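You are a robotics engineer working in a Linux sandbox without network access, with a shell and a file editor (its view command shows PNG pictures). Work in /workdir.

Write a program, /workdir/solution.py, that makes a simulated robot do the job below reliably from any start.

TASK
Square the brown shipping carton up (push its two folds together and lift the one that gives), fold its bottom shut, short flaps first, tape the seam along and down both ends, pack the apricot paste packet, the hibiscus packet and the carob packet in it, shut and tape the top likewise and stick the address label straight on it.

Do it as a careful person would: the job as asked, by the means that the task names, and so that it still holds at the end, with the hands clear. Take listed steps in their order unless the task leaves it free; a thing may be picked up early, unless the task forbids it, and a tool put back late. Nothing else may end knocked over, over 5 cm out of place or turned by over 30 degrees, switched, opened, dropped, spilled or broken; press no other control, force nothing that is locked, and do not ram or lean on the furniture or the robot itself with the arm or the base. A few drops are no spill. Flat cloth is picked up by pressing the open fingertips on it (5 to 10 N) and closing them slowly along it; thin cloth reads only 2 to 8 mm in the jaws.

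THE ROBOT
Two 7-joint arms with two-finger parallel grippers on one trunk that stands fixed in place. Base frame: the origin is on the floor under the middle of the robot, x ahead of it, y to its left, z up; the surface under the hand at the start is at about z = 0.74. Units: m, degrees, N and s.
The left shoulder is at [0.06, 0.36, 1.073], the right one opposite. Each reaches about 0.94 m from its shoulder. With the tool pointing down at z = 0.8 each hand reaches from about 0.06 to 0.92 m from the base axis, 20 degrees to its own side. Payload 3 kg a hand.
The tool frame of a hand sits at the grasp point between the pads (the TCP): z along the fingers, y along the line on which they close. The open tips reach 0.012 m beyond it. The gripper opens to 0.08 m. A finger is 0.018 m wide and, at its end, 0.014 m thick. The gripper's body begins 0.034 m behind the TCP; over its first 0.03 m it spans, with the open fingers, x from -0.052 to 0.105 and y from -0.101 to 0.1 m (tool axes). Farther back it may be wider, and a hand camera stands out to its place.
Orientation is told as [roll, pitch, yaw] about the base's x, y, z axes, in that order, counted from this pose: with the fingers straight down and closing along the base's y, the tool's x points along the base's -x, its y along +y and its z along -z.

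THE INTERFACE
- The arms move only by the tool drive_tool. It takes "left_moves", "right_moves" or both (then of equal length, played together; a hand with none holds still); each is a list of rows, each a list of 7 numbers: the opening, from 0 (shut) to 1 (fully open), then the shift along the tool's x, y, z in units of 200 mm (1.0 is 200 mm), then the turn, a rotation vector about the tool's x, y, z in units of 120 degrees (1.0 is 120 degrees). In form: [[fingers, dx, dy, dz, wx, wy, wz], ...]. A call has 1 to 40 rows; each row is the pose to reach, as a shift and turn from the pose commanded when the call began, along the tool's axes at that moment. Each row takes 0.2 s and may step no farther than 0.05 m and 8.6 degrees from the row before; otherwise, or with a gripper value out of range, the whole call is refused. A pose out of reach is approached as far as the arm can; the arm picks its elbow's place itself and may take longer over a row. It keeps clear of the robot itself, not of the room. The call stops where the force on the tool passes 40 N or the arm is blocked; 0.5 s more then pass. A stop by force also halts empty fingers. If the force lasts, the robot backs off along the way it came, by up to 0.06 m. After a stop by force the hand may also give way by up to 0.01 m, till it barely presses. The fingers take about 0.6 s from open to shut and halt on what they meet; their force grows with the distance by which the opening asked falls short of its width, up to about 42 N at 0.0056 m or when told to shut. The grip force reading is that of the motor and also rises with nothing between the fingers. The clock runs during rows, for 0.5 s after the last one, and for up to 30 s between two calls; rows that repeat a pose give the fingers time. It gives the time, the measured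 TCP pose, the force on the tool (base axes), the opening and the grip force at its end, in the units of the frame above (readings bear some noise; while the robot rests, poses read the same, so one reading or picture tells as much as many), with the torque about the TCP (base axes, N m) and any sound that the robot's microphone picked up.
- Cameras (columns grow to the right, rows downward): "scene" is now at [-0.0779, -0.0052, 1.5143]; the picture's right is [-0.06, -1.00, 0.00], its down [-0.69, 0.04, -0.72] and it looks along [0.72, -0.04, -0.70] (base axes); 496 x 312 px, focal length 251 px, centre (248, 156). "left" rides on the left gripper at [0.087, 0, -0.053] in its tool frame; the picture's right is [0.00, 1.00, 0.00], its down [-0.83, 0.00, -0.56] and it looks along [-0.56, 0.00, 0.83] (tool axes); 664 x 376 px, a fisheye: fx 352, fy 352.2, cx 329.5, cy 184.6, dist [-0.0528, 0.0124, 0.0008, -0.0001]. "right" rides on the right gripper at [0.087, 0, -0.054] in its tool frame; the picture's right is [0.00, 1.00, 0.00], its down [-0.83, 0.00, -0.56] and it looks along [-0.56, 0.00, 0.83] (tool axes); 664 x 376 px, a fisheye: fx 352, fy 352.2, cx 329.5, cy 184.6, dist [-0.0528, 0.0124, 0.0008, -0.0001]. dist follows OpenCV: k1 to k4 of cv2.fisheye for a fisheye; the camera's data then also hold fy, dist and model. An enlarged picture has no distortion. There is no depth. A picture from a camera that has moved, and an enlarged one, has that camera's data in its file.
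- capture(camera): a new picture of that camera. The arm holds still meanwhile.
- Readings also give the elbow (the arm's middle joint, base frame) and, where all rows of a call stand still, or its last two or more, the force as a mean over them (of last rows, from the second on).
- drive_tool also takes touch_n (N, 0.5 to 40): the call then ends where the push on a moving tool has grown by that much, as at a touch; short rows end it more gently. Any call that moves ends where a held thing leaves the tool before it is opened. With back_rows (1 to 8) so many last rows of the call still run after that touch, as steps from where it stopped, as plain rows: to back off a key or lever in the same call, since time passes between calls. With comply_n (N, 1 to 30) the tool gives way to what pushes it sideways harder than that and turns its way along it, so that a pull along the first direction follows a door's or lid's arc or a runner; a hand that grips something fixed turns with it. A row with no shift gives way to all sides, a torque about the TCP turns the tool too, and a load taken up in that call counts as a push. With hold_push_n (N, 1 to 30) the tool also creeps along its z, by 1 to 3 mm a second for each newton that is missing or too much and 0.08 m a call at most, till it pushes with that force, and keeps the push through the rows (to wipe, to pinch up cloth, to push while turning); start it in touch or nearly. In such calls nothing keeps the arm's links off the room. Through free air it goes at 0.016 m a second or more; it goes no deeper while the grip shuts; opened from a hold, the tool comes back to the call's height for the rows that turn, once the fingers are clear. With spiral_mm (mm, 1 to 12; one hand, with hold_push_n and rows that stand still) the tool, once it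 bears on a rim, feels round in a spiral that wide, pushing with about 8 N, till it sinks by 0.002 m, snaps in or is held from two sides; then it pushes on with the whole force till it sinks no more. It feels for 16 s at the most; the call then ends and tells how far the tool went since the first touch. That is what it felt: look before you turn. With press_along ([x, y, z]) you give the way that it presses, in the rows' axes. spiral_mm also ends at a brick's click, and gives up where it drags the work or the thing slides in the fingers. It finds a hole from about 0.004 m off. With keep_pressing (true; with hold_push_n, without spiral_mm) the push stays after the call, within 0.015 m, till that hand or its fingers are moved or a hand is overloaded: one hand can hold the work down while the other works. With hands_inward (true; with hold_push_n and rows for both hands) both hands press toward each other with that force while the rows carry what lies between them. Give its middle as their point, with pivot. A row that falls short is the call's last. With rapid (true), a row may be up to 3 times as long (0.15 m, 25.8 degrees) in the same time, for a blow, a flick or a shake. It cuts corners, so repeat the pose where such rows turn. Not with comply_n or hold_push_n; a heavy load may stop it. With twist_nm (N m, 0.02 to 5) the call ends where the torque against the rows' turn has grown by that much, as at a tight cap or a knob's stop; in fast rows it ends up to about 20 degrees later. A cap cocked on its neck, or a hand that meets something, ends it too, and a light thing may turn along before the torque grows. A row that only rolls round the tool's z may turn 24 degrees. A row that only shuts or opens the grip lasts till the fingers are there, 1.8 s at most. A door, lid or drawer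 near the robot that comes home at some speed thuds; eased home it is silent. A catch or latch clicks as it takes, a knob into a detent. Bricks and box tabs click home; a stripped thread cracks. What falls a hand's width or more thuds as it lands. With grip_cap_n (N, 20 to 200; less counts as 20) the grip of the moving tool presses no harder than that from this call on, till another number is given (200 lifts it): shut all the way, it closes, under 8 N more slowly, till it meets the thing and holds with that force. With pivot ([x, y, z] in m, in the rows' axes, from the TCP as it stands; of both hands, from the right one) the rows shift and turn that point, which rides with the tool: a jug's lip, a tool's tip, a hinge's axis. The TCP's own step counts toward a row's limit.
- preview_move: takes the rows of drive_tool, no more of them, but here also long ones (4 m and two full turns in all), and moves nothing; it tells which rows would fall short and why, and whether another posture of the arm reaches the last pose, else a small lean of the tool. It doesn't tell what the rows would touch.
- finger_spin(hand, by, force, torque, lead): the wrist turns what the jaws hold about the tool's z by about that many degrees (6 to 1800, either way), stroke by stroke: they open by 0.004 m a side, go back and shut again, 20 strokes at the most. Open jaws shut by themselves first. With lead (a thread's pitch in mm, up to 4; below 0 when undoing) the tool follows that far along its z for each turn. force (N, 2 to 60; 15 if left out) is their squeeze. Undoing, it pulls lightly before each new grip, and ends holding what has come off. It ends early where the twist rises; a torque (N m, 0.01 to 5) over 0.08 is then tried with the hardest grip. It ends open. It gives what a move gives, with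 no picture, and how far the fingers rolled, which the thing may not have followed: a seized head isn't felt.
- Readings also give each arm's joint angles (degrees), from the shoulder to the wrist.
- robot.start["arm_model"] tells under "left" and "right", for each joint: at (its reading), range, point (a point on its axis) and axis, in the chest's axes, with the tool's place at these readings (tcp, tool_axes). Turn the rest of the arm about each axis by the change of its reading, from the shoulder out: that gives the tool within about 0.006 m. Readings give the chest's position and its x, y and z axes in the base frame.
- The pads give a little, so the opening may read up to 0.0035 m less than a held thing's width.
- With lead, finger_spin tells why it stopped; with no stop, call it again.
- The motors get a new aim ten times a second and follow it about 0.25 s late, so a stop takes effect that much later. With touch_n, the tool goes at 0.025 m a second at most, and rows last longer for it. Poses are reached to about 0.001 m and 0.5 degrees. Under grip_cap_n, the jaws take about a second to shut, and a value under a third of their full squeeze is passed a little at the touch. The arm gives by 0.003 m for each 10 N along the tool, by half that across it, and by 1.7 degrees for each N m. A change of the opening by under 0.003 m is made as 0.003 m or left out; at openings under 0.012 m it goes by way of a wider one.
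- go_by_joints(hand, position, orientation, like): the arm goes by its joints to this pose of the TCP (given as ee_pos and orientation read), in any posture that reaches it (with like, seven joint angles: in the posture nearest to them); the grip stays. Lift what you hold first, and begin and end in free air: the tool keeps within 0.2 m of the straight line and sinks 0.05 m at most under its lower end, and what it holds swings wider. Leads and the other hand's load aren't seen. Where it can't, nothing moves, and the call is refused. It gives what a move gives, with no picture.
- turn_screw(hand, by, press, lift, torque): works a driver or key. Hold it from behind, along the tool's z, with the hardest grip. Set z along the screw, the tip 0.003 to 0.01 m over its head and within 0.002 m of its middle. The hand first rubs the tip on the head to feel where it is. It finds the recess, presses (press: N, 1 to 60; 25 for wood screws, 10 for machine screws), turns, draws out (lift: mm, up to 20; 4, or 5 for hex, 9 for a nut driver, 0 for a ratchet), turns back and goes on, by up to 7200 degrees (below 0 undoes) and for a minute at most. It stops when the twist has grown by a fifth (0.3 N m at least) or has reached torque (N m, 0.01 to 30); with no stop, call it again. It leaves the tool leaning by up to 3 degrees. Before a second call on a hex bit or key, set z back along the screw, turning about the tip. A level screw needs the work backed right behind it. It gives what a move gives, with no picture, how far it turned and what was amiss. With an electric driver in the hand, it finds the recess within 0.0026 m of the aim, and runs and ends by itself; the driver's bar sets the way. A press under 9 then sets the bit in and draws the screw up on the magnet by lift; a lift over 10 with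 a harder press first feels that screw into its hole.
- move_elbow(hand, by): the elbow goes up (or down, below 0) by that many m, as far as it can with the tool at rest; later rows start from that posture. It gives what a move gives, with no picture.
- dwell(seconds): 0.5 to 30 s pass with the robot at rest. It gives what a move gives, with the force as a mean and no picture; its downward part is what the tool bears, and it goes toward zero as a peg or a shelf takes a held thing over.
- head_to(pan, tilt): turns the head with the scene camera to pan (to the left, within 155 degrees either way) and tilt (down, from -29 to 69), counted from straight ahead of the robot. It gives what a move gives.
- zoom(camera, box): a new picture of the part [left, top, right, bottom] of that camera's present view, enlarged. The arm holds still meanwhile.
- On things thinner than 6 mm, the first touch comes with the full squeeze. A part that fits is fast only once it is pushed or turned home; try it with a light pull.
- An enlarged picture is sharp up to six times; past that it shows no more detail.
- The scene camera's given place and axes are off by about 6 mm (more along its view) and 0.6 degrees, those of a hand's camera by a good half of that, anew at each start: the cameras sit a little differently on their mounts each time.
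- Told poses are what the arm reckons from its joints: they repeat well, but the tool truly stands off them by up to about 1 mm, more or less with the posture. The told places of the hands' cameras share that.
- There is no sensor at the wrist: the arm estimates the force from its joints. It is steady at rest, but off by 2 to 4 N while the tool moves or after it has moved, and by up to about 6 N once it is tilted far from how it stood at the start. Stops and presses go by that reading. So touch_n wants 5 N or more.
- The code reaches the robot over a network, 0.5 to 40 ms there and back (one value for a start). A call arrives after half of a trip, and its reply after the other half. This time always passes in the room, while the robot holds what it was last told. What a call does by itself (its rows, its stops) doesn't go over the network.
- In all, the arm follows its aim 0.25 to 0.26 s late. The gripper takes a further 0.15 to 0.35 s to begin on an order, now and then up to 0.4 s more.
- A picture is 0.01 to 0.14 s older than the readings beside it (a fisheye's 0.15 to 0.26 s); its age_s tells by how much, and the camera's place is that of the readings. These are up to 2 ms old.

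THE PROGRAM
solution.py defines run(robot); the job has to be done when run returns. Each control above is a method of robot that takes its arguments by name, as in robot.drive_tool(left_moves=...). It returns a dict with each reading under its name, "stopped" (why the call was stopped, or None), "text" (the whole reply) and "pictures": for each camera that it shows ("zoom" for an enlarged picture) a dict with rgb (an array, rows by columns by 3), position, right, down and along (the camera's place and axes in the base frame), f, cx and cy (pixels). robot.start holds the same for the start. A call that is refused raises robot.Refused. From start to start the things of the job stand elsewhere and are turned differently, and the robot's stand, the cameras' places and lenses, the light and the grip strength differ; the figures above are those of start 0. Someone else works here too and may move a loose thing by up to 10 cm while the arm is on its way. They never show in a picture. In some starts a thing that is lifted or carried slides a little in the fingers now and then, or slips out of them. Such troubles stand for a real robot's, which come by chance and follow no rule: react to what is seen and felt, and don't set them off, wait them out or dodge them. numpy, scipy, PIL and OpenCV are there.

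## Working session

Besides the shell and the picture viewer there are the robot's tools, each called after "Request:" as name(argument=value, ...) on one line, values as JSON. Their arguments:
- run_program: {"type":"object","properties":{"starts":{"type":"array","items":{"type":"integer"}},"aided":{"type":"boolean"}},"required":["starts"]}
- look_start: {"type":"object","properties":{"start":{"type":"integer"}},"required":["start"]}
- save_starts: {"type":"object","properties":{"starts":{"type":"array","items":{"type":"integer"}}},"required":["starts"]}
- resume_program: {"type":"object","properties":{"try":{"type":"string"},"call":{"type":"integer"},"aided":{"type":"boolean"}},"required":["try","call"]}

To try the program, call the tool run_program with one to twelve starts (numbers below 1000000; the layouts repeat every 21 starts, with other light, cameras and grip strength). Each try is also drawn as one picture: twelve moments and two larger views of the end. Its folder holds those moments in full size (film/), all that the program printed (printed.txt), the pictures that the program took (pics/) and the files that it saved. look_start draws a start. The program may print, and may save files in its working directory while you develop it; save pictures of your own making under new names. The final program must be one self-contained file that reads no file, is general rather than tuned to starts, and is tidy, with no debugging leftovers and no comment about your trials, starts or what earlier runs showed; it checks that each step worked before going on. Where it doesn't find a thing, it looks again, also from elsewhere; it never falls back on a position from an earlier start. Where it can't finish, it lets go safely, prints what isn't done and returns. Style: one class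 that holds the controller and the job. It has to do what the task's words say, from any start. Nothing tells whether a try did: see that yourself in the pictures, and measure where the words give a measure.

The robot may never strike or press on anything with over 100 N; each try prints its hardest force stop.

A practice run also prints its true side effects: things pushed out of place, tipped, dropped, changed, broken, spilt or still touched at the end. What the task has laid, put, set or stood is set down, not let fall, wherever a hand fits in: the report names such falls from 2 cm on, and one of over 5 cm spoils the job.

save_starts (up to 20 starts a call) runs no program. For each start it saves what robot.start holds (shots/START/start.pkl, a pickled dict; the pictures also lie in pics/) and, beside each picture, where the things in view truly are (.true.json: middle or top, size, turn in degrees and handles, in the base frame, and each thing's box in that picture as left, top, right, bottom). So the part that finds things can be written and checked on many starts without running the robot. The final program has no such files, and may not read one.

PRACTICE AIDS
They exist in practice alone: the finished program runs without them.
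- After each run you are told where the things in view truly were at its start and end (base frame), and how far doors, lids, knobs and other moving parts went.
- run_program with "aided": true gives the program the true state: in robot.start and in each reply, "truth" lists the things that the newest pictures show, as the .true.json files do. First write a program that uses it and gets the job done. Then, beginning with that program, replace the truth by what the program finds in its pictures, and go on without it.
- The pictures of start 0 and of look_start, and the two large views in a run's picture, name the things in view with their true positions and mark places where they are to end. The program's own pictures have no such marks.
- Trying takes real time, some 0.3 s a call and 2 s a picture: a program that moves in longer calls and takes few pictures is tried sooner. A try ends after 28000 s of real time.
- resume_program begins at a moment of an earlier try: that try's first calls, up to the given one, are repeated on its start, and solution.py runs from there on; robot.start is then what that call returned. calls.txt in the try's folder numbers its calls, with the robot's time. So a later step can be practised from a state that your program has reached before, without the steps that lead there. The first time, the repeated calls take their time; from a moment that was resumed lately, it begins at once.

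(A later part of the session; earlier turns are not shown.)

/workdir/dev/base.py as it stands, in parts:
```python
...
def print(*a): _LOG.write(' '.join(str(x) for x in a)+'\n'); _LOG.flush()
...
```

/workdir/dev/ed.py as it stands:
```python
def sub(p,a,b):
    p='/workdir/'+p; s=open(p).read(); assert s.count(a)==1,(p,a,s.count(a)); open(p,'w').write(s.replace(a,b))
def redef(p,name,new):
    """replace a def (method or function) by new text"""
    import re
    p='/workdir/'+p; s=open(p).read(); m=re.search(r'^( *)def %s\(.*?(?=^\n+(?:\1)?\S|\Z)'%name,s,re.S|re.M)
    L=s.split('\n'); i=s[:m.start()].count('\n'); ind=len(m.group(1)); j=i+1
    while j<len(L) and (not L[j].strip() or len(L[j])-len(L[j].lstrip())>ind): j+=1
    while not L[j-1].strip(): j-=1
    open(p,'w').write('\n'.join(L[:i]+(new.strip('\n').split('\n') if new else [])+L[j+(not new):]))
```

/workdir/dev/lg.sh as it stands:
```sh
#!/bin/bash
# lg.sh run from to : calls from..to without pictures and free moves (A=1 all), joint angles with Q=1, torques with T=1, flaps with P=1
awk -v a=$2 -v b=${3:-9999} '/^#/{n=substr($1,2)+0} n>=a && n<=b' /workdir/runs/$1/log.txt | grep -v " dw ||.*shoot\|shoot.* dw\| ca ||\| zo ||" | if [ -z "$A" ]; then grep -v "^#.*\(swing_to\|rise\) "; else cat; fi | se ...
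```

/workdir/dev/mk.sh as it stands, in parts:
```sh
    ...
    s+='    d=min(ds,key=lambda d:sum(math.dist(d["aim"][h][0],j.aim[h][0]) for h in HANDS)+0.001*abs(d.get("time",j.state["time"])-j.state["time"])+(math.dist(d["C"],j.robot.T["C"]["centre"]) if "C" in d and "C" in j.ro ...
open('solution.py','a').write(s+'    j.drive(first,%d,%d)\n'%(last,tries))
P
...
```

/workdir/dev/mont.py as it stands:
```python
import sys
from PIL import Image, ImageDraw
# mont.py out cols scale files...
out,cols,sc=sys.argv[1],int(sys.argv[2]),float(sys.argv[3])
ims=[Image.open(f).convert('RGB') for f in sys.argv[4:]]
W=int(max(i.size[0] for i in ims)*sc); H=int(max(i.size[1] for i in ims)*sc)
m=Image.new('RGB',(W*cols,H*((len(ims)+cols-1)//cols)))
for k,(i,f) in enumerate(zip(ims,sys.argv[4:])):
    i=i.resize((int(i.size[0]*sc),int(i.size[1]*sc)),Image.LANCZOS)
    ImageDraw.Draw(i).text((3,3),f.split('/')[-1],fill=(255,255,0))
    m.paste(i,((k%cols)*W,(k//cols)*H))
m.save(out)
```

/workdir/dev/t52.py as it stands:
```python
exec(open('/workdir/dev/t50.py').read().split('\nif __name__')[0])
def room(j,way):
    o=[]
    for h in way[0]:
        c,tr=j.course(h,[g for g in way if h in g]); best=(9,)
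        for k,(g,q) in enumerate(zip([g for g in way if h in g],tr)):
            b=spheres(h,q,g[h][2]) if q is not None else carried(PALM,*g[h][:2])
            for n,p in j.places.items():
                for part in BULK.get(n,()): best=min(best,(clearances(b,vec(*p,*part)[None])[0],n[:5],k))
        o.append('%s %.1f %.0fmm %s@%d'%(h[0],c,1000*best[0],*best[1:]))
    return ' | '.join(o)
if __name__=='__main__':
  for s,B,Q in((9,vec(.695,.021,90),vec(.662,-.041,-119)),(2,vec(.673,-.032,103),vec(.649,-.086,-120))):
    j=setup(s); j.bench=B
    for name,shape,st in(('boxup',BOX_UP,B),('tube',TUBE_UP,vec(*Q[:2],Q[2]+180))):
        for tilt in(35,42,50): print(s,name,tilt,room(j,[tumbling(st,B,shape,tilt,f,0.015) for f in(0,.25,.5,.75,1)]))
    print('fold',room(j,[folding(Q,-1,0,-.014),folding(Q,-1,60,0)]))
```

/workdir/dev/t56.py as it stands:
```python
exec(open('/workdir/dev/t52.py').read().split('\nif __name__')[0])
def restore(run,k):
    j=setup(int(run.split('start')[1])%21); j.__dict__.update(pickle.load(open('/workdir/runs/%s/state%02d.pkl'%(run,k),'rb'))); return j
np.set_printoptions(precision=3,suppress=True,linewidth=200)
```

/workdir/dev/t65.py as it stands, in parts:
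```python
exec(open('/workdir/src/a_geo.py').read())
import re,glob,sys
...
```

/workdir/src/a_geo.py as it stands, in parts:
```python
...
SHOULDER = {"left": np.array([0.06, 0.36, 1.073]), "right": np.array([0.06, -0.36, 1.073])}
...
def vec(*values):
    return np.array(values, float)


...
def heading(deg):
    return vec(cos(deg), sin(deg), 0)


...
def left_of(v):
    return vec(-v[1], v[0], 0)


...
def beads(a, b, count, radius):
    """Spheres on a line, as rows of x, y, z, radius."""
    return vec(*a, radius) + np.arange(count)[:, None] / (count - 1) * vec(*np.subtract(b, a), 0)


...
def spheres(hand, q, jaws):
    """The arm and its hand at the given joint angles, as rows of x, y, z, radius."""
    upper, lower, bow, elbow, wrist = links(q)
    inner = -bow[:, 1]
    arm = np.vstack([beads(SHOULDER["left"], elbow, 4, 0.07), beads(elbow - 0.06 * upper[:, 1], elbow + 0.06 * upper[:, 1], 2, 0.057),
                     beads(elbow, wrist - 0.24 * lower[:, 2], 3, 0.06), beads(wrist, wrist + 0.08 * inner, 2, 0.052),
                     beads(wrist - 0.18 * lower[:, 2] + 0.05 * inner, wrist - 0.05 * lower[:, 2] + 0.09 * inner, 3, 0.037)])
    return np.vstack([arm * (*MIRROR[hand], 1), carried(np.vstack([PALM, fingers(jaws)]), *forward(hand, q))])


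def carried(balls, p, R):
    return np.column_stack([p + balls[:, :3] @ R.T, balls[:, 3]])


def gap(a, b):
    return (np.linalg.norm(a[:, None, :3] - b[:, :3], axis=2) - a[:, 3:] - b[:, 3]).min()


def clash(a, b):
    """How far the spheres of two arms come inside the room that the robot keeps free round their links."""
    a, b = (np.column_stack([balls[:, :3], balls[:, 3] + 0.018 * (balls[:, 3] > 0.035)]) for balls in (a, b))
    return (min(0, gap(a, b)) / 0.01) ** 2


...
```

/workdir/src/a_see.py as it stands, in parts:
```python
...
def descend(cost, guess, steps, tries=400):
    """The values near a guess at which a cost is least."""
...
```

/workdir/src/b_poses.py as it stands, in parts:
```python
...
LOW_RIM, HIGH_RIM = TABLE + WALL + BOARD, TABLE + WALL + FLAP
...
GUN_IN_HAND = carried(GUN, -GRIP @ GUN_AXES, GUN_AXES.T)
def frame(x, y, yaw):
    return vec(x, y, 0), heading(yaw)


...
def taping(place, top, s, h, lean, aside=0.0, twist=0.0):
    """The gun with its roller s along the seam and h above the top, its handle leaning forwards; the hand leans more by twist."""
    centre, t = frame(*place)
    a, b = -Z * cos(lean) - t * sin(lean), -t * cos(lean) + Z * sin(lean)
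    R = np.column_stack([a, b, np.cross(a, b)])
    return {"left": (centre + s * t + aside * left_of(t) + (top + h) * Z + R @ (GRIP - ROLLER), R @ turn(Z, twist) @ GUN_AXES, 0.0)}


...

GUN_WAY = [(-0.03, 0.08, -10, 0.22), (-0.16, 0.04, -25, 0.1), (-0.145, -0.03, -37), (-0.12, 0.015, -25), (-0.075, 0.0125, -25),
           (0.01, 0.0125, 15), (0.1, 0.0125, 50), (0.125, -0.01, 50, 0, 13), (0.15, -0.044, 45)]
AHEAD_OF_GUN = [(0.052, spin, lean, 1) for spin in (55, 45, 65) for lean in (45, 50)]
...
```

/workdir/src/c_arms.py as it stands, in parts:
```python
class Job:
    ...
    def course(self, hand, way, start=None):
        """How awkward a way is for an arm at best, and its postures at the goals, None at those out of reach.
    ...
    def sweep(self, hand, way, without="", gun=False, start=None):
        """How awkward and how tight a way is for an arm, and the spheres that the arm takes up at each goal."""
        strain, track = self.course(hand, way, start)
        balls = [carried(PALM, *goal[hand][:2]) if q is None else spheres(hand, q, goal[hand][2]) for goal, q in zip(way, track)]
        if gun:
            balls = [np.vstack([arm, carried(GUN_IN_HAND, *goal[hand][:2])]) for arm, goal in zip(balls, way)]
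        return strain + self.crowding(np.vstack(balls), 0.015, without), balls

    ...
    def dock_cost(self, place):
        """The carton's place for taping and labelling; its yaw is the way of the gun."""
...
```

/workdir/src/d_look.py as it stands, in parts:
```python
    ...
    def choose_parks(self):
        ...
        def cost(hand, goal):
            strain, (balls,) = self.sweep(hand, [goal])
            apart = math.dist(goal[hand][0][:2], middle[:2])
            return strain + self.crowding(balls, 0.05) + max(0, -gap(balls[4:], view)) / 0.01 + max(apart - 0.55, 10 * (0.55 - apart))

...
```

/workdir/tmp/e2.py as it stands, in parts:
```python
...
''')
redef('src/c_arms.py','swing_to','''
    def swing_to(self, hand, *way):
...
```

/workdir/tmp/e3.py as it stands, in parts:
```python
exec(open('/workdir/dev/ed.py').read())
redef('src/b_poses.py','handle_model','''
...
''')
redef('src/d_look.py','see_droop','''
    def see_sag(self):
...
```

```bash
cd /workdir; cat > dev/t82.py <<'E'
exec(open('/workdir/dev/t56.py').read())
run=sys.argv[2]; j=restore(run,7); print(j.table,j.bench,j.dock,{k:np.round(v,2) for k,v in j.places.items()})
front,ahead=frame(*j.table)
def own(place,top,way=None):
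    way=[taping(place,top,*p) for p in (way or GUN_WAY)]; c,tr=j.course('left',way)
    g=min(gap(spheres('left',q,0)[:6],carried(GUN_IN_HAND,*w['left'][:2])) for q,w in zip(tr,way) if q is not None)
    return c,g,tr
if __name__=='__main__':
  c,g,tr=own(j.dock,HIGH_RIM); print('now',c,g,[None if q is None else np.round(q) for q in tr[1:3]])
  l0=(frame(*j.dock)[0]-front)@left_of(ahead)
  for depth in (0.105,):
   for side in (0,-0.04,-0.08,-0.12):
    for yaw in (0,12,24,36):
        p=vec(*(front+depth*ahead+(l0+side)*left_of(ahead))[:2],yaw); c,g,tr=own(p,HIGH_RIM)
        print('%.3f %.3f %3d'%tuple(p),'gap %4.0f'%(1000*g),' '.join('%4.1f'%x for x in j.dock_cost(p)),*[None if tr[k] is None else np.round(tr[k]).astype(int) for k in (2,7)],flush=True)
E
time python3 dev/t82.py x 090_start4; python3 - <<'E'
import sys; sys.argv=['x','x','090_start1']
exec(open('/workdir/dev/t82.py').read().split('\nif __name__')[0]); print(own(j.dock,HIGH_RIM)[:2])
E
```

```text
[ 0.485  0.284 45.058] [ 0.632  0.303 89.953] [0.522 0.391 5.851] {'carton': array([  0.63,   0.34, 273.03]), 'label': array([ 0.83,  0.17, 30.94]), 'tape gun': array([  0.48,   0.8 , 303.11]), 'apricot paste packet': array([ 0.27,  0.71, 45.11]), 'hibiscus packet': array([ 0.33,  0.67, 46.15]), 'carob packet': array([ 0.39,  0.59, 39.95]), 'tray': array([  0.33,   0.65, -44.21])}
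now 2.709278143393942 0.036136259548561075 [array([-69.,  -7.,   3., 147.,  37., 129.,  -3.]), array([-66.,  -5.,  12., 163.,  42., 111., -24.])]
0.525 0.393   0 gap   41  2.4  7.1 38.3 36.4 33.4 30.3  0.9 [ 23   4 -77 156  37 115 -27] [ 113  -98  -88   81   -6   71 -207]
0.525 0.393  12 gap   50  3.0  3.6 34.8  5.3  1.0  0.4  1.1 [-70 -10  17 170  49 110 -24] [-47  46  29  87  70  86 117]
0.525 0.393  24 gap   54  2.2 31.3 29.7 59.8  8.9 31.2  1.6 None [-72  52  57  98  59  64 117]
0.525 0.393  36 gap  165  0.9 283.0 29.9 311.2 29.8 32.3  1.6 [-132   99   65  169  154  -19 -126] [-89  63  74 110  51  44 117]
0.553 0.365   0 gap   65  2.4  6.8  1.3 36.4 26.1  0.7  0.9 [ 36   3 -83 157  44 113 -24] [ 120  -98  -87   75   -6   71 -207]
0.553 0.365  12 gap   86  3.0  3.7 16.7  5.7  0.8  0.2  1.0 [-49 -10   5 171  58 106 -21] [-30  45  12  82  82  91 117]
0.553 0.365  24 gap   78  2.2 333.6 29.7 196.3 10.1 30.7  1.3 [-112   77   54  161 -154  -33 -186] [  9  47 -46  95 119 110 117]
0.553 0.365  36 gap  123  0.9 333.8 29.7 338.5 29.6 32.8  1.5 [-117   95   49  165 -163  -10 -186] [-84  65  75 107  51  40 117]
0.581 0.337   0 gap   95  2.4 62.0  0.6 36.5 37.6  0.2  0.9 [ 38   2 -78 157  51 110 -21] [ 128  -98  -86   67   -7   71 -207]
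0.581 0.337  12 gap  123  3.0  3.4  8.8 31.7 15.4  0.2  1.2 [-15 -10 -20 171  66  99 -18] [ 116  -98  -88   82   -7   56 -207]
0.581 0.337  24 gap   43  2.2 103.4 14.5 127.2  4.7 30.5  1.1 [-102   78   52  160 -140  -29 -201] [-59  53  52  91  64  61 117]
0.581 0.337  36 gap  159  0.9 297.4 29.6 299.8 30.1 32.4  1.5 [-110   84   87  173  117   12  -66] [-74  56  66 102  66  45 111]
0.609 0.309   0 gap  121  2.4 66.1  0.7 36.5 13.4  0.2  0.8 [ 46   6 -79 156  59 111 -21] [ 137  -98  -84   56   -8   73 -207]
0.609 0.309  12 gap  139  3.0 55.5  2.0 31.6  1.2  0.2  1.1 [-21  -8  -4 169  76  99 -18] [ 123  -98  -86   75   -7   56 -207]
0.609 0.309  24 gap  218  2.2 56.7 14.6 101.0  2.7 30.6  1.0 [ -99   89   57  156 -146  -20 -192] [-50  53  46  85  70  62 117]
0.609 0.309  36 gap  197  0.9 228.8 30.0 235.2 11.6 32.4  3.5 [ 82 -68 -89 169 123  28 -63] [  9  41 -37  99 122  92 114]
[ 0.485  0.28  45.494] [ 0.603  0.321 87.764] [0.518 0.387 3.453] {'carton': array([  0.63,   0.35, -91.41]), 'label': array([ 0.8 ,  0.17, 31.26]), 'tape gun': array([  0.53,   0.75, 310.66]), 'apricot paste packet': array([ 0.45,  0.56, 68.26]), 'hibiscus packet': array([ 0.37,  0.59, 77.28]), 'carob packet': array([ 0.29,  0.63, 72.17]), 'tray': array([  0.37,   0.59, 157.43])}
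(np.float64(2.113377815205188), np.float64(0.03105726302980505))
real	0m2.875s
user	0m2.792s
sys	0m0.116s
```

```bash
cd /workdir; python3 - <<'E'
exec(open('/workdir/dev/ed.py').read())
sub('src/a_geo.py','''    inner = -bow[:, 1]
    arm = np.vstack([beads(SHOULDER["left"], elbow, 4, 0.07), beads''','''    inner, axle = -bow[:, 1], 0.08 * heading(90 - q[0])
    arm = np.vstack([beads(SHOULDER["left"] - axle, SHOULDER["left"] + axle, 2, 0.06), beads(SHOULDER["left"], elbow, 4, 0.07),
                     beads''')
sub('src/d_look.py','balls[4:], view','balls[6:], view')
E
cat > dev/t83.py <<'E'
exec(open('/workdir/dev/t82.py').read().split('\nif __name__')[0].replace('[:6]','[:8]'))
print(own(j.dock,HIGH_RIM)[:2])
l0=(frame(*j.dock)[0]-front)@left_of(ahead)
yaws=list(range(-60,181,15))
print(' '*13,*['%7d'%y for y in yaws])
for depth in (0.105,0.16):
   for side in (0.12,0.06,0,-0.06,-0.12,-0.18):
    o=[]
    for yaw in yaws:
        p=vec(*(front+depth*ahead+(l0+side)*left_of(ahead))[:2],yaw)
        try:
            c,g,tr=own(p,HIGH_RIM); c2=j.sweep('left',[taping(p,LOW_RIM,*q) for q in GUN_WAY],gun=True)[0]
            o.append('%3.0f/%2.0f%s'%(min(c,99),min(c2,99),'*' if g<0.01 else ' ') if min(c,c2)<25 else '    .  ')
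        except ValueError: o.append('   -   ')
    print('%.3f %.3f  '%tuple(p[:2]),*o,flush=True)
E
python3 dev/t83.py x 090_start4 | tail -14
```

```text
(np.float64(2.709278143393942), np.float64(-0.018809830421049244))
                  -60     -45     -30     -15       0      15      30      45      60      75      90     105     120     135     150     165     180
0.440 0.478       .       .       .     8/35   13/60      .       .       .       .       .       .       .       .       .    70/21   68/15   22/22*
0.482 0.436       .       .       .     2/31    2/ 6    6/ 4*     .       .       .       .       .       .       .       .    31/17      .     7/ 6*
0.525 0.393       .       .       .       .    31/ 7    7/ 5*     .       .       .       .       .       .    60/11   31/12   16/13   58/ 8    3/ 2*
0.567 0.351       .       .       .       .       .     7/ 5      .       .       .       .       .       .     9/26   10/16   11/35    5/ 4      .  
0.609 0.309       .       .       .       .       .    32/11      .       .       .       .       .    50/ 5    5/ 5    7/25    7/35      .       .  
0.652 0.266       .       .       .       .       .       .       .    24/18      .       .       .    46/ 3    3/ 3    4/25      .       .       .  
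0.478 0.517       .       .       .       .       .       .       .       .       .       .       .       .       .       .       .    31/16      .  
0.521 0.475       .       .       .       .       .       .    20/44      .       .       .       .       .       .    31/11   31/13   12/11    6/ 5 
0.563 0.432       .       .       .       .       .       .    33/12      .       .       .       .       .    54/ 7    9/ 8   13/12   31/ 9    3/ 4 
0.606 0.390       .       .       .       .       .       .    58/13      .       .       .       .       .     6/ 7    7/33    8/22    5/ 6      .  
0.648 0.347      -        .       .       .       .       .    34/12      .       .       .       .       .     3/ 9    4/31    5/31      .       .  
0.691 0.305      -        .       .       .       .       .    56/13    7/28      .       .       .    42/ 7    1/34    2/39      .       .       .  
```

```bash
cd /workdir; for f in runs/0[5-8]*_start{1,4,16,22,25,37}; do [ -f $f/log.txt ] && echo "$f $(grep -h 'PLAN dock' $f/log.txt | cut -c19-70) | $(grep -h STEP $f/log.txt | awk '{print $2}' | sed -n '1p;$p' | tr '\n' ' ') $(grep -c leant $f/log.txt) $(grep -h -E 'FAILED|DONE' $f/log.txt | cut -c1-60 | tr '\n' ';' | cut -c1-150)"; done 2>/dev/null | tail -22; grep -n "GUN_WAY =" -A2 old/src_070/b_poses.py
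```

```text
runs/065_start1 [605 311 6] [2.4 2.7 2.4 2.6 0.1 0.2] | 0 3  0 FAILED 3 RuntimeError("the hands did not meet the carton's f;FAILED 3 RuntimeError("the hands did not meet the carton's f;FAILED 3 RuntimeError("the h
runs/066_start1 [558 353 -1] [2.7 1.4 0.9 0.9 0.3 0.2] | 0 16  2 FAILED 16 RuntimeError('the right hand fell short of its goa;FAILED 16 RuntimeError('the tape did not catch') | run_tape:;FAILED 16 RuntimeError('stop
runs/067_start1 [596 312 7] [4.2 3.8 0.9 4.2 0.5 0.2 0.4] | 0 18  0 FAILED 3 RuntimeError('the flat carton did not come along') ;FAILED 7 RuntimeError('the tape did not catch') | run_tape:1;FAILED 18 Refused('the contr
runs/053_start4 [581 342 9] [2.2 0.8 1.2 1.6 0.2 0.3] | 0 7  1 FAILED 7 RuntimeError('stopped in row 15 (right hand): the a;FAILED 7 RuntimeError("the roller did not find the carton's ;
runs/055_start4  | 7 7  1 FAILED 7 RuntimeError('stopped in row 1 (left hand): the arm;
runs/057_start4  |  0 
runs/058_start4  | 7 13  0 FAILED 13 RuntimeError('stopped in row 7 (left hand): the he;
runs/061_start4  | 13 15  0 FAILED 15 RuntimeError('stopped in row 19 (right hand): the ;FAILED 15 RuntimeError('stopped in row 19 (right hand): the ;FAILED 15 RuntimeError('stop
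runs/063_start4  | 15 15  0 FAILED 15 RuntimeError('the left hand fell short of its goal;FAILED 15 RuntimeError('the left hand fell short of its goal;
runs/064_start4  | 15 16  0 FAILED 16 RuntimeError('the right hand fell short of its goa;FAILED 16 RuntimeError('the right hand fell short of its goa;
runs/066_start4 [605 315 6] [2.6 2.5 2.4 2.8 0.1 0.3] | 0 16  1 FAILED 13 RuntimeError('stopped in row 4 (left hand): the he;FAILED 16 RuntimeError('the tape did not catch') | run_tape:;FAILED 16 RuntimeError('the 
runs/067_start4 [561 355 10] [3.5 4.2 1.2 5.2 0.8 0.2 1.0] | 0 18  0 DONE t=1133;
runs/070_start4 [507 351 -5] [32.5 5.0 0.5 3.5 1.5 0.3 1.0] | 0 4  0 DONE t=173;
runs/065_start16 [572 352 1] [3.3 2.1 1.0 1.6 0.3 0.2] | 0 17  1 FAILED 17 RuntimeError('the right hand fell short of its goa;FAILED 17 RuntimeError('not found: label') | survey:855 < re;FAILED 17 RuntimeError('not 
runs/066_start16 [572 351 1] [3.3 2.1 1.0 1.6 0.2 0.2] | 0 18  3 FAILED 3 RuntimeError('stopped in row 23 (left hand): the fo;FAILED 7 RuntimeError('the right hand fell short of its goal;DONE t=1323;
runs/068_start16  |  0 
runs/089_start16  |  0 BACKOFF FAILED RuntimeError('the left hand fell short of its;
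139:GUN_WAY = [(-0.03, 0.08, -10, 0.22), (-0.16, 0.04, -20, 0.1), (-0.15, -0.02, -25), (-0.12, 0.015, -25), (-0.075, 0.0125, -25),
140-           (0.01, 0.0125, 15), (0.1, 0.0125, 50), (0.15, -0.044, 45)]
141-AHEAD_OF_GUN = [(0.052, spin, lean, 1) for spin in (55, 45, 65) for lean in (45, 50)]
```

```bash
cd /workdir; python3 - <<'E'
exec(open('/workdir/dev/ed.py').read())
sub('src/c_arms.py','''            balls = [np.vstack([arm, carried(GUN_IN_HAND, *goal[hand][:2])]) for arm, goal in zip(balls, way)]
''','''            guns = [carried(GUN_IN_HAND, *goal[hand][:2]) for goal in way]
            strain += max(clash(held, arm[:8]) if q is not None else 0 for held, arm, q in zip(guns, balls, track))
            balls = [np.vstack(parts) for parts in zip(balls, guns)]
''')
E
cat > dev/t84.py <<'E'
exec(open('/workdir/dev/t82.py').read().split('\nif __name__')[0].replace('[:6]','[:8]').replace('print(j.table','(j.table'))
for near_,tw in ((-37,13),(-37,0),(-25,13),(-25,6),(-25,0)):
    GUN_WAY[:]=[(-0.03, 0.08, -10, 0.22), (-0.15, 0.04, -20, 0.1), (-0.14, -0.03, near_), (-0.12, 0.015, -25), (-0.075, 0.0125, -25),(0.01, 0.0125, 15), (0.1, 0.0125, 50), (0.125, -0.01, 50, 0, tw), (0.15, -0.044, 45)]
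    best=min((descend(lambda *p:sum(j.dock_cost(vec(*p))),vec(*seed),(0.02,0.02,5),30) for seed in ((0.56,0.355,9),(0.6,0.315,7))),key=lambda p:sum(j.dock_cost(p)))
    c,g,tr=own(best,HIGH_RIM)
    print(run,near_,tw,'%.3f %.3f %3d'%tuple(best),'gap %4.0f'%(1000*g),' '.join('%4.1f'%x for x in j.dock_cost(best)),*[None if tr[k] is None else np.round(tr[k]).astype(int) for k in (2,7)],flush=True)
E
python3 dev/t84.py x 090_start4 & python3 dev/t84.py x 090_start16; wait
```

```text
090_start4 -37 13 0.568 0.349  14 gap   48  3.1  4.7  2.8  6.3  0.9  0.3  1.1 [-61 -12  25 172  68 106 -21] [-27  45   9  82  85  90 117]
090_start16 -37 13 0.543 0.371  12 gap   14  6.5  5.4  2.3  6.1  0.8  0.2  0.6 [-79 -13  34 171  59 111 -24] [-42  46  26  85  74  85 117]
090_start4 -37 0 0.614 0.305   9 gap  108  2.9  2.7  1.2  3.7  0.7  0.1  0.9 [-32  -6   6 165  73 101 -18] [-38  63  42  66  60  76 114]
090_start16 -37 0 0.617 0.305   8 gap  102  3.6  2.1  1.2  3.4  0.8  0.2  0.5 [-40  -4  13 164  72 102 -18] [-40  67  49  63  52  74 117]
090_start16 -25 13 0.542 0.380   9 gap   58  4.2  2.1  2.6  3.0  0.8  0.2  0.4 [-63 -10  17 164  56 112  -6] [-24  45   2  81  86  98 117]
090_start4 -25 13 0.541 0.372   8 gap   57  3.8  2.3  1.3  3.2  0.7  0.2  1.0 [-62 -10  16 164  56 112  -6] [-28  45   8  82  82  95 117]
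090_start16 -25 6 0.602 0.319   8 gap  115  4.1  2.4  1.4  2.6  0.8  0.2  0.4 [-67  -9  38 162  73 108  -3] [-33  57  28  68  71  82 117]
090_start4 -25 6 0.602 0.316   8 gap  115  3.0  2.8  1.2  3.0  0.7  0.2  0.9 [-67  -9  38 162  73 108  -3] [-32  57  28  68  71  83 117]
090_start16 -25 0 0.602 0.319   9 gap  114  4.0  2.4  1.2  2.6  0.8  0.2  0.4 [-67  -9  39 162  74 108  -3] [-32  57  27  67  72  83 111]
090_start4 -25 0 0.586 0.332   9 gap   88  3.1  2.9  0.9  3.1  0.8  0.2  1.0 [-49  -9  16 164  69 107  -3] [-41  58  39  72  63  79 111]
```

```bash
cd /workdir; sed -i 's/(-0.16, 0.04, -25, 0.1), (-0.145, -0.03, -37)/(-0.15, 0.04, -25, 0.1), (-0.143, -0.03, -37)/; s/(0.125, -0.01, 50, 0, 13)/(0.125, -0.01, 50, 0, 5)/' src/b_poses.py; sed -i "s/^open('solution.py','a').write(s+'    j.drive/import os; s+='    '+os.environ.get('EXTRA','pass')+'\\\\n'\nopen('solution.py','a').write(s+'    j.drive/" dev/mk.sh; tail -4 dev/mk.sh | cut -c1-150; sed -i 's/^awk \(.*\) | grep -v " dw/awk \1 | sed "s\/_run_module_as_main._run_code.\/\/" | grep -v " dw/' dev/lg.sh; for s in 14 2; do echo == $s; n=$(grep -B40 -m1 "FAILED 7" runs/090_start$s/log.txt | grep -m1 "^#" | sed 's/#\([0-9]*\).*/\1/'); m=$(grep -B3 -m1 "FAILED 7" runs/090_start$s/log.txt | grep "^#" | tail -1| sed 's/#\([0-9]*\).*/\1/'); T=1 W=230 dev/lg.sh 090_start$s $((m-34)) $m | grep -v -E "SEE|SPOT|approach|park" | sed 's/tape.run_tape.//' | cut -c1-170; done
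```

```text
import os; s+='    '+os.environ.get('EXTRA','pass')+'\n'
open('solution.py','a').write(s+'    j.drive(first,%d,%d)\n'%(last,tries))
P
python3 -m pyflakes solution.py 2>/dev/null; python3 -c "import ast;ast.parse(open('solution.py').read())"
== 14
#156 press_top.roll L[585 -41 1086] F[-2 -1 2] T[-0.12 -0.70 0.17] o22.2 || C[659 59 861] y-154 HELD red t[-30 16 5]g22 tilt91/90
   NOTE 156 ['heard: rip, rip']
#157 press_top.roll L[653 -13 1098] F[-2 -1 6] T[-0.29 -0.41 0.20] o22.2 || C[659 59 861] y-154 HELD red t[-30 16 4]g22 tilt91/90
   NOTE 157 ['heard: rip, rip']
#158 press_top.roll L[722 15 1097] F[-2 -0 4] T[-0.29 -0.03 0.23] o22.0 || C[659 59 861] y-154 HELD red t[-30 17 5]g22 tilt91/90
   NOTE 158 ['heard: rip']
#159 press_top.roll L[790 43 1084] F[-0 0 2] T[-0.11 -0.06 0.20] o22.0 || C[659 60 861] y-154 HELD red t[-30 17 5]g22 tilt90/90
   NOTE 159 ['heard: rip, rip']
#160 press_top.roll L[852 69 1060] F[-1 1 -2] T[-0.19 -0.26 0.20] o22.0 || C[659 60 861] y-154 HELD red t[-30 17 5]g22 tilt90/90
   NOTE 160 ['heard: rip']
#161 press_top.roll L[852 69 1059] F[-0 1 1] T[-0.23 -0.13 0.18] o22.0 || C[659 60 861] y-154 HELD red t[-30 17 5]g22 tilt90/90
#162 press_top.roll L[852 69 1058] F[1 1 3] T[-0.35 0.06 0.07] o22.0 || C[659 60 861] y-154 HELD red t[-30 17 5]g22 tilt90/90
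#163 press_top.roll L[874 78 1058] F[-2 -0 3] T[-0.37 0.27 0.22] o22.0 || C[659 60 861] y-154 HELD red t[-29 17 5]g23 tilt90/90
   NOTE 163 ['heard: rip']
#168 steady R[639 -25 987] F[-1 -1 -0] T[0.12 -0.18 0.16] o80.0 || C[659 60 861] y-154 HELD red t[-29 17 5]g22 tilt90/90
#169 steady R[639 -26 927] F[-2 -2 0] T[0.30 -0.13 0.13] o80.0 || C[659 60 861] y-154 HELD red t[-30 17 5]g22 tilt90/90
#170 steady R[639 -26 926] F[-4 -3 7] T[0.24 -0.16 0.14] o80.0 || C[659 60 861] y-154 HELD red t[-29 17 5]g22 tilt90/90
   NOTE 170 ['heard: rip']
#171 steady R[639 -26 926] F[-6 -5 12] T[0.23 -0.13 0.12] o80.0 || C[659 60 861] y-154 HELD red t[-30 17 5]g22 tilt90/90
#172 steady R[639 -25 926] F[-8 -6 18] T[0.21 -0.09 0.14] o80.0 || C[659 60 861] y-154 HELD red t[-30 17 5]g22 tilt90/90
#173 roll L[903 90 1034] F[-0 -0 -6] T[0.11 -0.53 0.16] o22.0 || C[659 60 861] y-154 HELD red t[-30 17 5]g22 tilt90/90
   NOTE 173 ['heard: rip']
#174 tape_wall.roll L[903 90 1034] F[-0 -1 -6] T[0.11 -0.53 0.19] o22.0 || C[659 60 861] y-154 HELD red t[-30 17 5]g22 tilt90/90
#175 tape_wall.roll L[900 89 1034] F[-0 0 -5] T[0.18 -0.43 0.11] o22.0 || C[659 60 861] y-154 HELD red t[-30 17 5]g22 tilt90/90
#176 tape_wall.roll L[898 88 1034] F[1 0 -5] T[0.19 -0.52 0.11] o22.0 || C[659 60 861] y-154 HELD red t[-30 17 5]g22 tilt90/90
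#177 tape_wall.roll L[896 87 1035] F[2 0 -6] T[0.19 -0.89 0.26] o22.0 || C[659 60 861] y-154 HELD red t[-30 17 5]g22 tilt90/90
#178 tape_wall.roll L[893 86 1034] F[3 0 -5] T[0.24 -0.87 0.16] o22.4 || C[659 60 861] y-154 HELD red t[-31 16 5]g22 tilt90/90
#179 tape_wall.roll L[893 86 1034] F[2 1 -4] T[0.33 -0.82 0.10] o23.6 || C[659 60 861] y-154 HELD red t[-32 14 4]g22 tilt90/90
#180 tape_wall.roll L[893 85 1034] F[2 1 -4] T[0.22 -0.84 0.28] o24.3 || C[659 60 861] y-154 HELD red t[-34 13 5]g22 tilt90/90
#181 tape_wall.roll L[893 86 1034] F[2 2 -5] T[0.25 -0.87 0.03] o25.3 || C[659 60 861] y-154 HELD red t[-33 10 5]g22 tilt90/90
#182 tape_wall.roll L[893 86 1034] F[2 1 -5] T[0.14 -0.94 0.21] o26.0 || C[659 60 861] y-154 HELD red t[-32 9 5]g22 tilt90/90
#183 tape_wall.roll L[892 85 1002] F[-0 -0 -4] T[-0.01 -0.37 0.02] o26.0 || C[659 60 861] y-154 HELD red t[-33 9 5]g22 tilt90/90
#184 roll L[896 87 1002] F[-1 -0 -4] T[-0.07 -0.52 0.11] o26.0 || C[659 60 861] y-154 HELD red t[-33 9 6]g22 tilt90/90
#185 L[863 73 1024] F[-0 1 -5] T[0.13 -0.39 -0.04] o26.0 || C[659 60 861] y-154 HELD red t[-33 9 5]g22 tilt90/90
#186 L[895 86 1029] F[-1 -0 -4] T[-0.05 -0.54 0.16] o26.0 || C[659 60 861] y-154 HELD red t[-33 9 5]g22 tilt90/90
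   NOTE 186 ['heard: snap']
#187 L[896 86 1117] F[-1 1 -5] T[-0.02 -0.37 0.12] o26.0 || C[659 60 861] y-154 HELD red t[-32 8 5]g21 tilt90/90
#188 let_go.withdraw R[639 -26 947] F[-2 1 -2] T[-0.09 -0.16 0.08] o80.0 || C[659 60 861] y-154 HELD red t[-33 9 5]g22 tilt90/90
#189 let_go.withdraw R[700 -173 996] F[-1 1 0] T[-0.03 -0.08 0.24] o80.0 || C[659 60 861] y-154 HELD red t[-33 9 5]g22 tilt90/90
#190 L[822 56 1211] F[-1 0 -6] T[0.05 -0.30 0.05] o26.0 || C[659 60 861] y-154 HELD red t[-33 8 5]g22 tilt91/90
FAILED 7 RuntimeError('the tape did not stick to the far end') | run_tape:1425 < tape:1344 < f:1631
== 2
#172 press_top.roll L[796 45 1086] F[-2 3 -3] T[0.16 -0.21 0.14] o21.8 || C[659 59 861] y-155 HELD red t[-31 18 8]g27 tilt94/90
#173 press_top.roll L[796 46 1085] F[-2 3 -1] T[0.07 -0.08 0.15] o21.8 || C[659 59 861] y-155 HELD red t[-31 18 8]g27 tilt94/90
#174 press_top.roll L[858 72 1061] F[-1 5 -2] T[-0.27 0.06 -0.07] o21.8 || C[659 59 861] y-155 HELD red t[-31 17 8]g27 tilt93/90
   NOTE 174 ['heard: snap']
#175 press_top.roll L[880 82 1062] F[-0 5 -4] T[-0.30 -0.37 0.10] o21.8 || C[659 59 861] y-155 HELD red t[-31 18 8]g27 tilt93/90
#176 press_top.roll L[880 82 1061] F[-0 4 0] T[-0.04 -0.13 0.21] o21.8 || C[659 59 861] y-155 HELD red t[-31 18 9]g27 tilt93/90
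#182 steady R[642 -28 986] F[0 -1 1] T[0.13 -0.02 0.01] o79.9 || C[659 59 861] y-155 HELD red t[-30 17 8]g27 tilt93/90
#183 steady R[642 -28 926] F[0 -1 3] T[0.13 0.03 0.05] o79.9 || C[658 59 861] y-155 HELD red t[-30 17 8]g27 tilt93/90
#184 steady R[642 -28 926] F[-2 -2 11] T[0.14 0.09 -0.02] o79.9 || C[658 59 861] y-155 HELD red t[-30 17 8]g27 tilt93/90
#185 steady R[642 -28 926] F[-4 -2 16] T[0.10 0.10 0.03] o79.9 || C[658 59 861] y-155 HELD red t[-30 17 8]g27 tilt93/90
#186 roll L[908 94 1037] F[-3 6 -5] T[0.25 -0.42 0.27] o21.8 || C[658 59 861] y-155 HELD red t[-31 17 8]g27 tilt93/90
#187 tape_wall.roll L[908 94 1037] F[-3 6 -5] T[0.25 -0.41 0.27] o21.8 || C[658 59 861] y-155 HELD red t[-31 17 8]g27 tilt93/90
#188 tape_wall.roll L[906 93 1037] F[-3 4 -6] T[0.33 -0.49 0.32] o21.8 || C[658 59 861] y-155 HELD red t[-31 17 8]g27 tilt93/90
#189 tape_wall.roll L[903 91 1037] F[-1 4 -6] T[0.29 -0.51 0.14] o21.8 || C[658 59 861] y-155 HELD red t[-31 17 8]g27 tilt93/90
#190 tape_wall.roll L[900 91 1037] F[-2 3 -6] T[0.33 -0.42 0.21] o21.8 || C[658 59 861] y-155 HELD red t[-31 18 9]g26 tilt93/90
#191 tape_wall.roll L[898 88 1037] F[-4 5 -6] T[0.37 -0.44 0.26] o21.8 || C[659 59 861] y-155 HELD red t[-31 17 8]g27 tilt93/90
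#192 tape_wall.roll L[896 88 1037] F[-2 5 -5] T[0.56 -0.51 0.11] o21.8 || C[659 59 861] y-155 HELD red t[-31 17 8]g27 tilt93/90
#193 tape_wall.roll L[894 88 1037] F[2 7 -7] T[0.50 -0.80 0.06] o21.8 || C[659 59 861] y-155 HELD red t[-31 17 8]g27 tilt93/90
#194 tape_wall.roll L[892 87 1036] F[2 7 -6] T[0.42 -0.99 0.11] o22.2 || C[659 59 861] y-155 HELD red t[-32 17 8]g27 tilt93/90
#195 tape_wall.roll L[892 87 1037] F[-1 6 -7] T[0.33 -1.09 0.24] o22.9 || C[659 59 861] y-155 HELD red t[-33 15 8]g28 tilt93/90
#196 tape_wall.roll L[892 87 1037] F[3 6 -6] T[0.49 -1.01 0.05] o24.1 || C[659 59 861] y-155 HELD red t[-34 13 8]g27 tilt92/90
#197 tape_wall.roll L[892 87 1037] F[1 4 -8] T[0.32 -0.97 0.15] o25.2 || C[659 59 861] y-155 HELD red t[-34 11 8]g27 tilt92/90
#198 tape_wall.roll L[892 87 1037] F[0 6 -4] T[0.57 -0.95 0.40] o25.9 || C[659 59 861] y-155 HELD red t[-35 10 8]g27 tilt92/90
#199 tape_wall.roll L[891 85 1004] F[-1 4 -7] T[0.19 -0.42 0.02] o25.9 || C[659 59 861] y-155 HELD red t[-34 10 9]g28 tilt93/90
#200 roll L[894 87 1004] F[-3 4 -8] T[0.05 -0.54 0.19] o25.9 || C[659 59 861] y-155 HELD red t[-34 10 8]g27 tilt93/90
#201 L[861 73 1026] F[-3 4 -6] T[0.43 -0.46 0.19] o25.9 || C[659 59 861] y-155 HELD red t[-34 10 8]g27 tilt94/90
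#202 L[894 87 1032] F[-2 5 -7] T[0.10 -0.46 -0.01] o25.9 || C[659 59 861] y-155 HELD red t[-34 10 8]g27 tilt93/90
#203 L[893 87 1120] F[-2 7 -6] T[0.28 -0.41 -0.05] o25.9 || C[659 59 861] y-155 HELD red t[-34 11 9]g27 tilt93/90
#204 let_go.withdraw R[642 -27 947] F[1 -0 -1] T[-0.01 0.05 0.16] o79.9 || C[658 59 861] y-155 HELD red t[-34 10 9]g27 tilt93/90
#205 let_go.withdraw R[705 -174 998] F[-0 -1 0] T[-0.04 -0.13 0.11] o79.9 || C[658 59 861] y-155 HELD red t[-34 10 8]g27 tilt93/90
#206 L[819 55 1213] F[-4 5 -6] T[0.24 -0.32 0.22] o22.2 || C[658 59 861] y-155 HELD red t[-32 17 7]g27 tilt92/90
FAILED 7 RuntimeError('the tape did not stick to the far end') | run_tape:1425 < tape:1344 < f:1631
```

```bash
cd /workdir; T=1 W=230 dev/lg.sh 090_start2 146 173 | grep -v -E "SEE|SPOT|approach|park|steady|let_go" | sed 's/tape.run_tape.//; s/|| C\[[^]]*\] y-[0-9]*//; s/HELD red t//' | cut -c1-130; for r in 085_start12 085_start15 085_start14; do echo == $r; T=1 Q=1 W=250 dev/lg.sh $r 100 | grep -A1 "tape_wall" | grep -v "^--" | sed 's/tape.run_tape.//; s/|| C\[[^]]*\] y-\?[0-9]*//; s/HELD red t.*//; s/tape_wall.roll//' | awk '/L\[[89]/{p=1} /L\[[3-6]/{p=0} p' | head -14 | cut -c1-130; done
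```

```text
   SAG 15.5
#155 L[444 -105 990] F[-2 6 -7] T[-0.02 -0.21 0.14] o21.8  [-29 18 8]g27 tilt94/90
#156 tape_wall.roll L[456 -100 990] F[-7 3 -6] T[0.01 0.09 0.34] o21.8  [-28 18 9]g27 tilt94/90
#157 tape_wall.roll L[457 -100 990] F[-6 2 -5] T[-0.20 0.22 -0.04] o21.8  [-29 18 8]g27 tilt94/90
   NOTE 157 ['heard: rip']
#158 tape_wall.roll L[459 -99 990] F[-9 3 -5] T[-0.21 0.39 0.19] o22.2  [-29 18 8]g27 tilt94/90
#159 tape_wall.roll L[460 -99 990] F[-6 4 -8] T[-0.41 0.46 -0.09] o22.9  [-28 20 8]g27 tilt93/90
#160 tape_wall.roll L[459 -98 989] F[-9 3 -6] T[-0.21 0.75 0.07] o23.7  [-28 20 8]g27 tilt94/90
#161 tape_wall.roll L[462 -97 1024] F[-4 3 -6] T[0.06 -0.08 0.20] o22.9  [-29 20 9]g27 tilt94/90
   NOTE 161 ['heard: rip, rip']
#162 roll L[505 -79 1069] F[-4 4 -8] T[-0.11 -0.30 0.15] o21.8  [-31 17 8]g27 tilt94/90
   NOTE 162 ['heard: rip']
#163 press_top.roll L[505 -79 1066] F[-4 5 -2] T[0.25 -0.48 0.18] o21.8  [-31 18 8]g27 tilt94/90
#164 press_top.roll L[505 -79 1066] F[-3 5 -2] T[0.27 -0.54 0.17] o21.8  [-31 18 8]g26 tilt94/90
#165 roll L[528 -69 1066] F[-3 3 -2] T[0.05 -0.73 0.26] o21.8  [-30 18 8]g27 tilt94/90
   NOTE 165 ['heard: rip']
   NOTE 166 ['heard: rip']
#168 press_top.roll L[592 -42 1088] F[-5 4 2] T[0.42 -0.50 0.34] o21.8  [-31 18 8]g27 tilt94/90
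   NOTE 168 ['heard: rip']
#169 press_top.roll L[660 -12 1100] F[-3 4 -0] T[0.09 -0.35 0.15] o21.8  [-31 17 8]g27 tilt94/90
#170 press_top.roll L[728 16 1098] F[-4 4 -2] T[-0.05 -0.18 0.24] o21.8  [-31 18 9]g27 tilt94/90
#171 press_top.roll L[796 45 1086] F[-3 3 -4] T[0.13 -0.25 0.17] o21.8  [-31 17 8]g27 tilt93/90
#172 press_top.roll L[796 45 1086] F[-2 3 -3] T[0.16 -0.21 0.14] o21.8  [-31 18 8]g27 tilt94/90
#173 press_top.roll L[796 46 1085] F[-2 3 -1] T[0.07 -0.08 0.15] o21.8  [-31 18 8]g27 tilt94/90
== 085_start12
#177  L[905 94 1033] F[-3 2 -3] T[0.11 0.07 0.42] o21.9 q[1 59 16 59 102 52 103]  
#178  L[902 93 1034] F[-2 3 -4] T[0.12 0.05 0.37] o21.9 q[1 58 17 60 102 52 103]  
#179  L[899 91 1033] F[-2 3 -5] T[0.14 0.04 0.38] o21.9 q[1 58 17 61 103 52 102]  
#180  L[896 90 1034] F[-2 3 -4] T[0.13 0.04 0.36] o21.9 q[1 57 17 62 103 52 102]  
#181  L[894 89 1034] F[0 2 -4] T[0.25 -0.17 0.32] o21.9 q[0 56 17 63 104 52 100]  
#182  L[892 88 1033] F[0 4 -3] T[0.43 -0.32 0.28] o22.4 q[0 56 18 64 104 52 100]  
#183  L[892 88 1033] F[2 4 -3] T[0.50 -0.36 0.19] o23.2 q[0 56 18 64 104 51 103]  
#184  L[892 88 1033] F[2 3 -5] T[0.28 -0.46 0.24] o24.3 q[0 56 18 64 104 51 106]  
#185  L[892 88 1034] F[1 4 -4] T[0.41 -0.51 0.36] o25.7 q[0 55 18 64 104 50 109]  
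   NOTE 185 ['heard: rip']
#186  L[891 88 1002] F[-2 2 -4] T[0.30 -0.04 0.25] o24.6 q[-0 59 18 64 104 52 99]  
   NOTE 186 ['heard: rip']
#464  L[904 100 964] F[-3 2 -3] T[0.19 0.08 0.40] o21.9 q[10 64 -2 58 118 60 101]  
#465  L[902 98 963] F[-3 1 -5] T[0.08 -0.01 0.34] o21.9 q[10 63 -2 59 118 61 100]  
== 085_start15
#165  L[907 82 1034] F[0 -2 -4] T[0.26 -0.56 0.50] o21.9 q[4 60 12 55 104 54 106]  
#166  L[904 81 1034] F[1 -1 -5] T[0.18 -0.61 0.34] o21.9 q[4 60 12 57 104 54 106]  
#167  L[902 80 1034] F[-0 -2 -4] T[0.10 -0.53 0.49] o21.9 q[4 59 12 58 104 54 105]  
#168  L[899 80 1033] F[3 1 -4] T[0.22 -0.79 0.33] o21.9 q[4 58 12 59 105 54 104]  
#169  L[897 78 1034] F[3 -1 -5] T[0.17 -0.86 0.29] o22.2 q[4 58 13 60 105 54 103]  
#170  L[896 78 1033] F[5 1 -5] T[0.28 -1.07 0.14] o23.4 q[4 58 13 60 105 54 106]  
#171  L[897 78 1033] F[2 0 -5] T[0.26 -1.01 0.32] o24.3 q[4 58 13 60 104 53 109]  
#172  L[897 78 1033] F[3 -0 -4] T[0.34 -1.02 0.38] o25.5 q[4 58 13 60 104 53 112]  
   NOTE 172 ['heard: rip']
#173  L[896 77 1002] F[-1 -0 -6] T[0.11 -0.73 0.45] o24.3 q[4 61 14 59 105 54 102]  
   NOTE 173 ['heard: rip']
#476  L[914 90 966] F[-1 -0 -4] T[0.33 -0.45 0.40] o21.9 q[2 70 18 48 97 53 104]  
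#477  L[911 88 966] F[2 -1 -5] T[0.34 -0.54 0.19] o21.9 q[2 70 18 49 98 53 103]  
#478  L[908 87 966] F[1 -2 -6] T[0.17 -0.63 0.33] o21.9 q[1 69 18 51 98 53 102]  
== 085_start14
#167  L[902 91 1036] F[-1 0 -4] T[0.15 -0.49 0.18] o22.0 q[-6 62 30 57 88 49 106]  
#168  L[899 90 1036] F[-0 -0 -4] T[0.14 -0.53 0.13] o22.0 q[-6 61 30 59 89 49 105]  
#169  L[897 90 1036] F[2 1 -5] T[0.15 -0.69 0.05] o22.0 q[-6 61 30 60 90 48 104]  
#170  L[894 88 1036] F[4 2 -5] T[0.27 -0.87 -0.02] o22.2 q[-7 60 31 61 90 48 103]  
#171  L[892 88 1035] F[4 2 -5] T[0.32 -0.93 0.08] o22.6 q[-7 60 31 62 90 48 102]  
#172  L[892 87 1036] F[3 2 -6] T[0.31 -0.94 0.07] o23.6 q[-7 60 31 62 91 48 105]  
#173  L[892 88 1036] F[3 2 -6] T[0.14 -1.12 0.16] o24.5 q[-7 60 31 62 90 48 108]  
   NOTE 173 ['heard: rip']
#174  L[892 87 1036] F[2 1 -6] T[0.13 -0.95 0.13] o25.8 q[-7 59 31 62 91 47 110]  
#175  L[891 86 1004] F[-0 0 -6] T[0.01 -0.50 0.07] o25.8 q[-7 63 31 61 91 49 100]  
#176 roll L[895 88 1004] F[-1 -0 -5] T[0.05 -0.51 0.15] o25.8 q[-6 64 31 59 90 49 101]  
```

```bash
cd /workdir; grep -E "SEE|FAILED" runs/090_start14/log.txt | tail -12 | cut -c1-120; python3 dev/mont.py tmp/m.png 4 0.7 $(ls runs/090_start14/pics/*zoom.png | tail -7 | head -7) $(ls runs/090_start2/pics/*zoom.png | tail -2|head -1)
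```

```text
   SEE model 0.71 [687 -5] [24 103 -1] err [-2.1 -2.3 -1.6]
   SEE model 0.51 [690 -6] [23 94 53] err [2.7 -2.0 -1.3]
   SEE model 0.50 [690 -5] [22 96 53] err [3.1 -1.7 -1.6]
   SEE <lambda> 0.80 [685 -10] [26] err [-5.0 -3.6 -0.1]
FAILED 7 RuntimeError('the tape did not stick to the far end') | run_tape:1425 < tape:1344 < f:1631
   SEE model 0.63 [689 -8] [25 95 68] err [-1.5 -3.4 -0.7]
   SEE <lambda> 0.73 [688 -9] [26] err [-3.0 -4.1 -0.4]
   SEE model 0.63 [689 -7] [25 115 69] err [-2.3 -2.8 -0.6]
FAILED 7 RuntimeError('the tape does not hold the flaps down') | tape:1351 < f:1631
   SEE model 0.64 [690 -8] [25 121 72] err [-1.5 -3.0 -0.9]
   SEE <lambda> 0.72 [688 -8] [26] err [-4.1 -4.3 -1.3]
FAILED 7 RuntimeError('the tape did not stick to the far end') | run_tape:1425 < tape:1344 < f:1631
```

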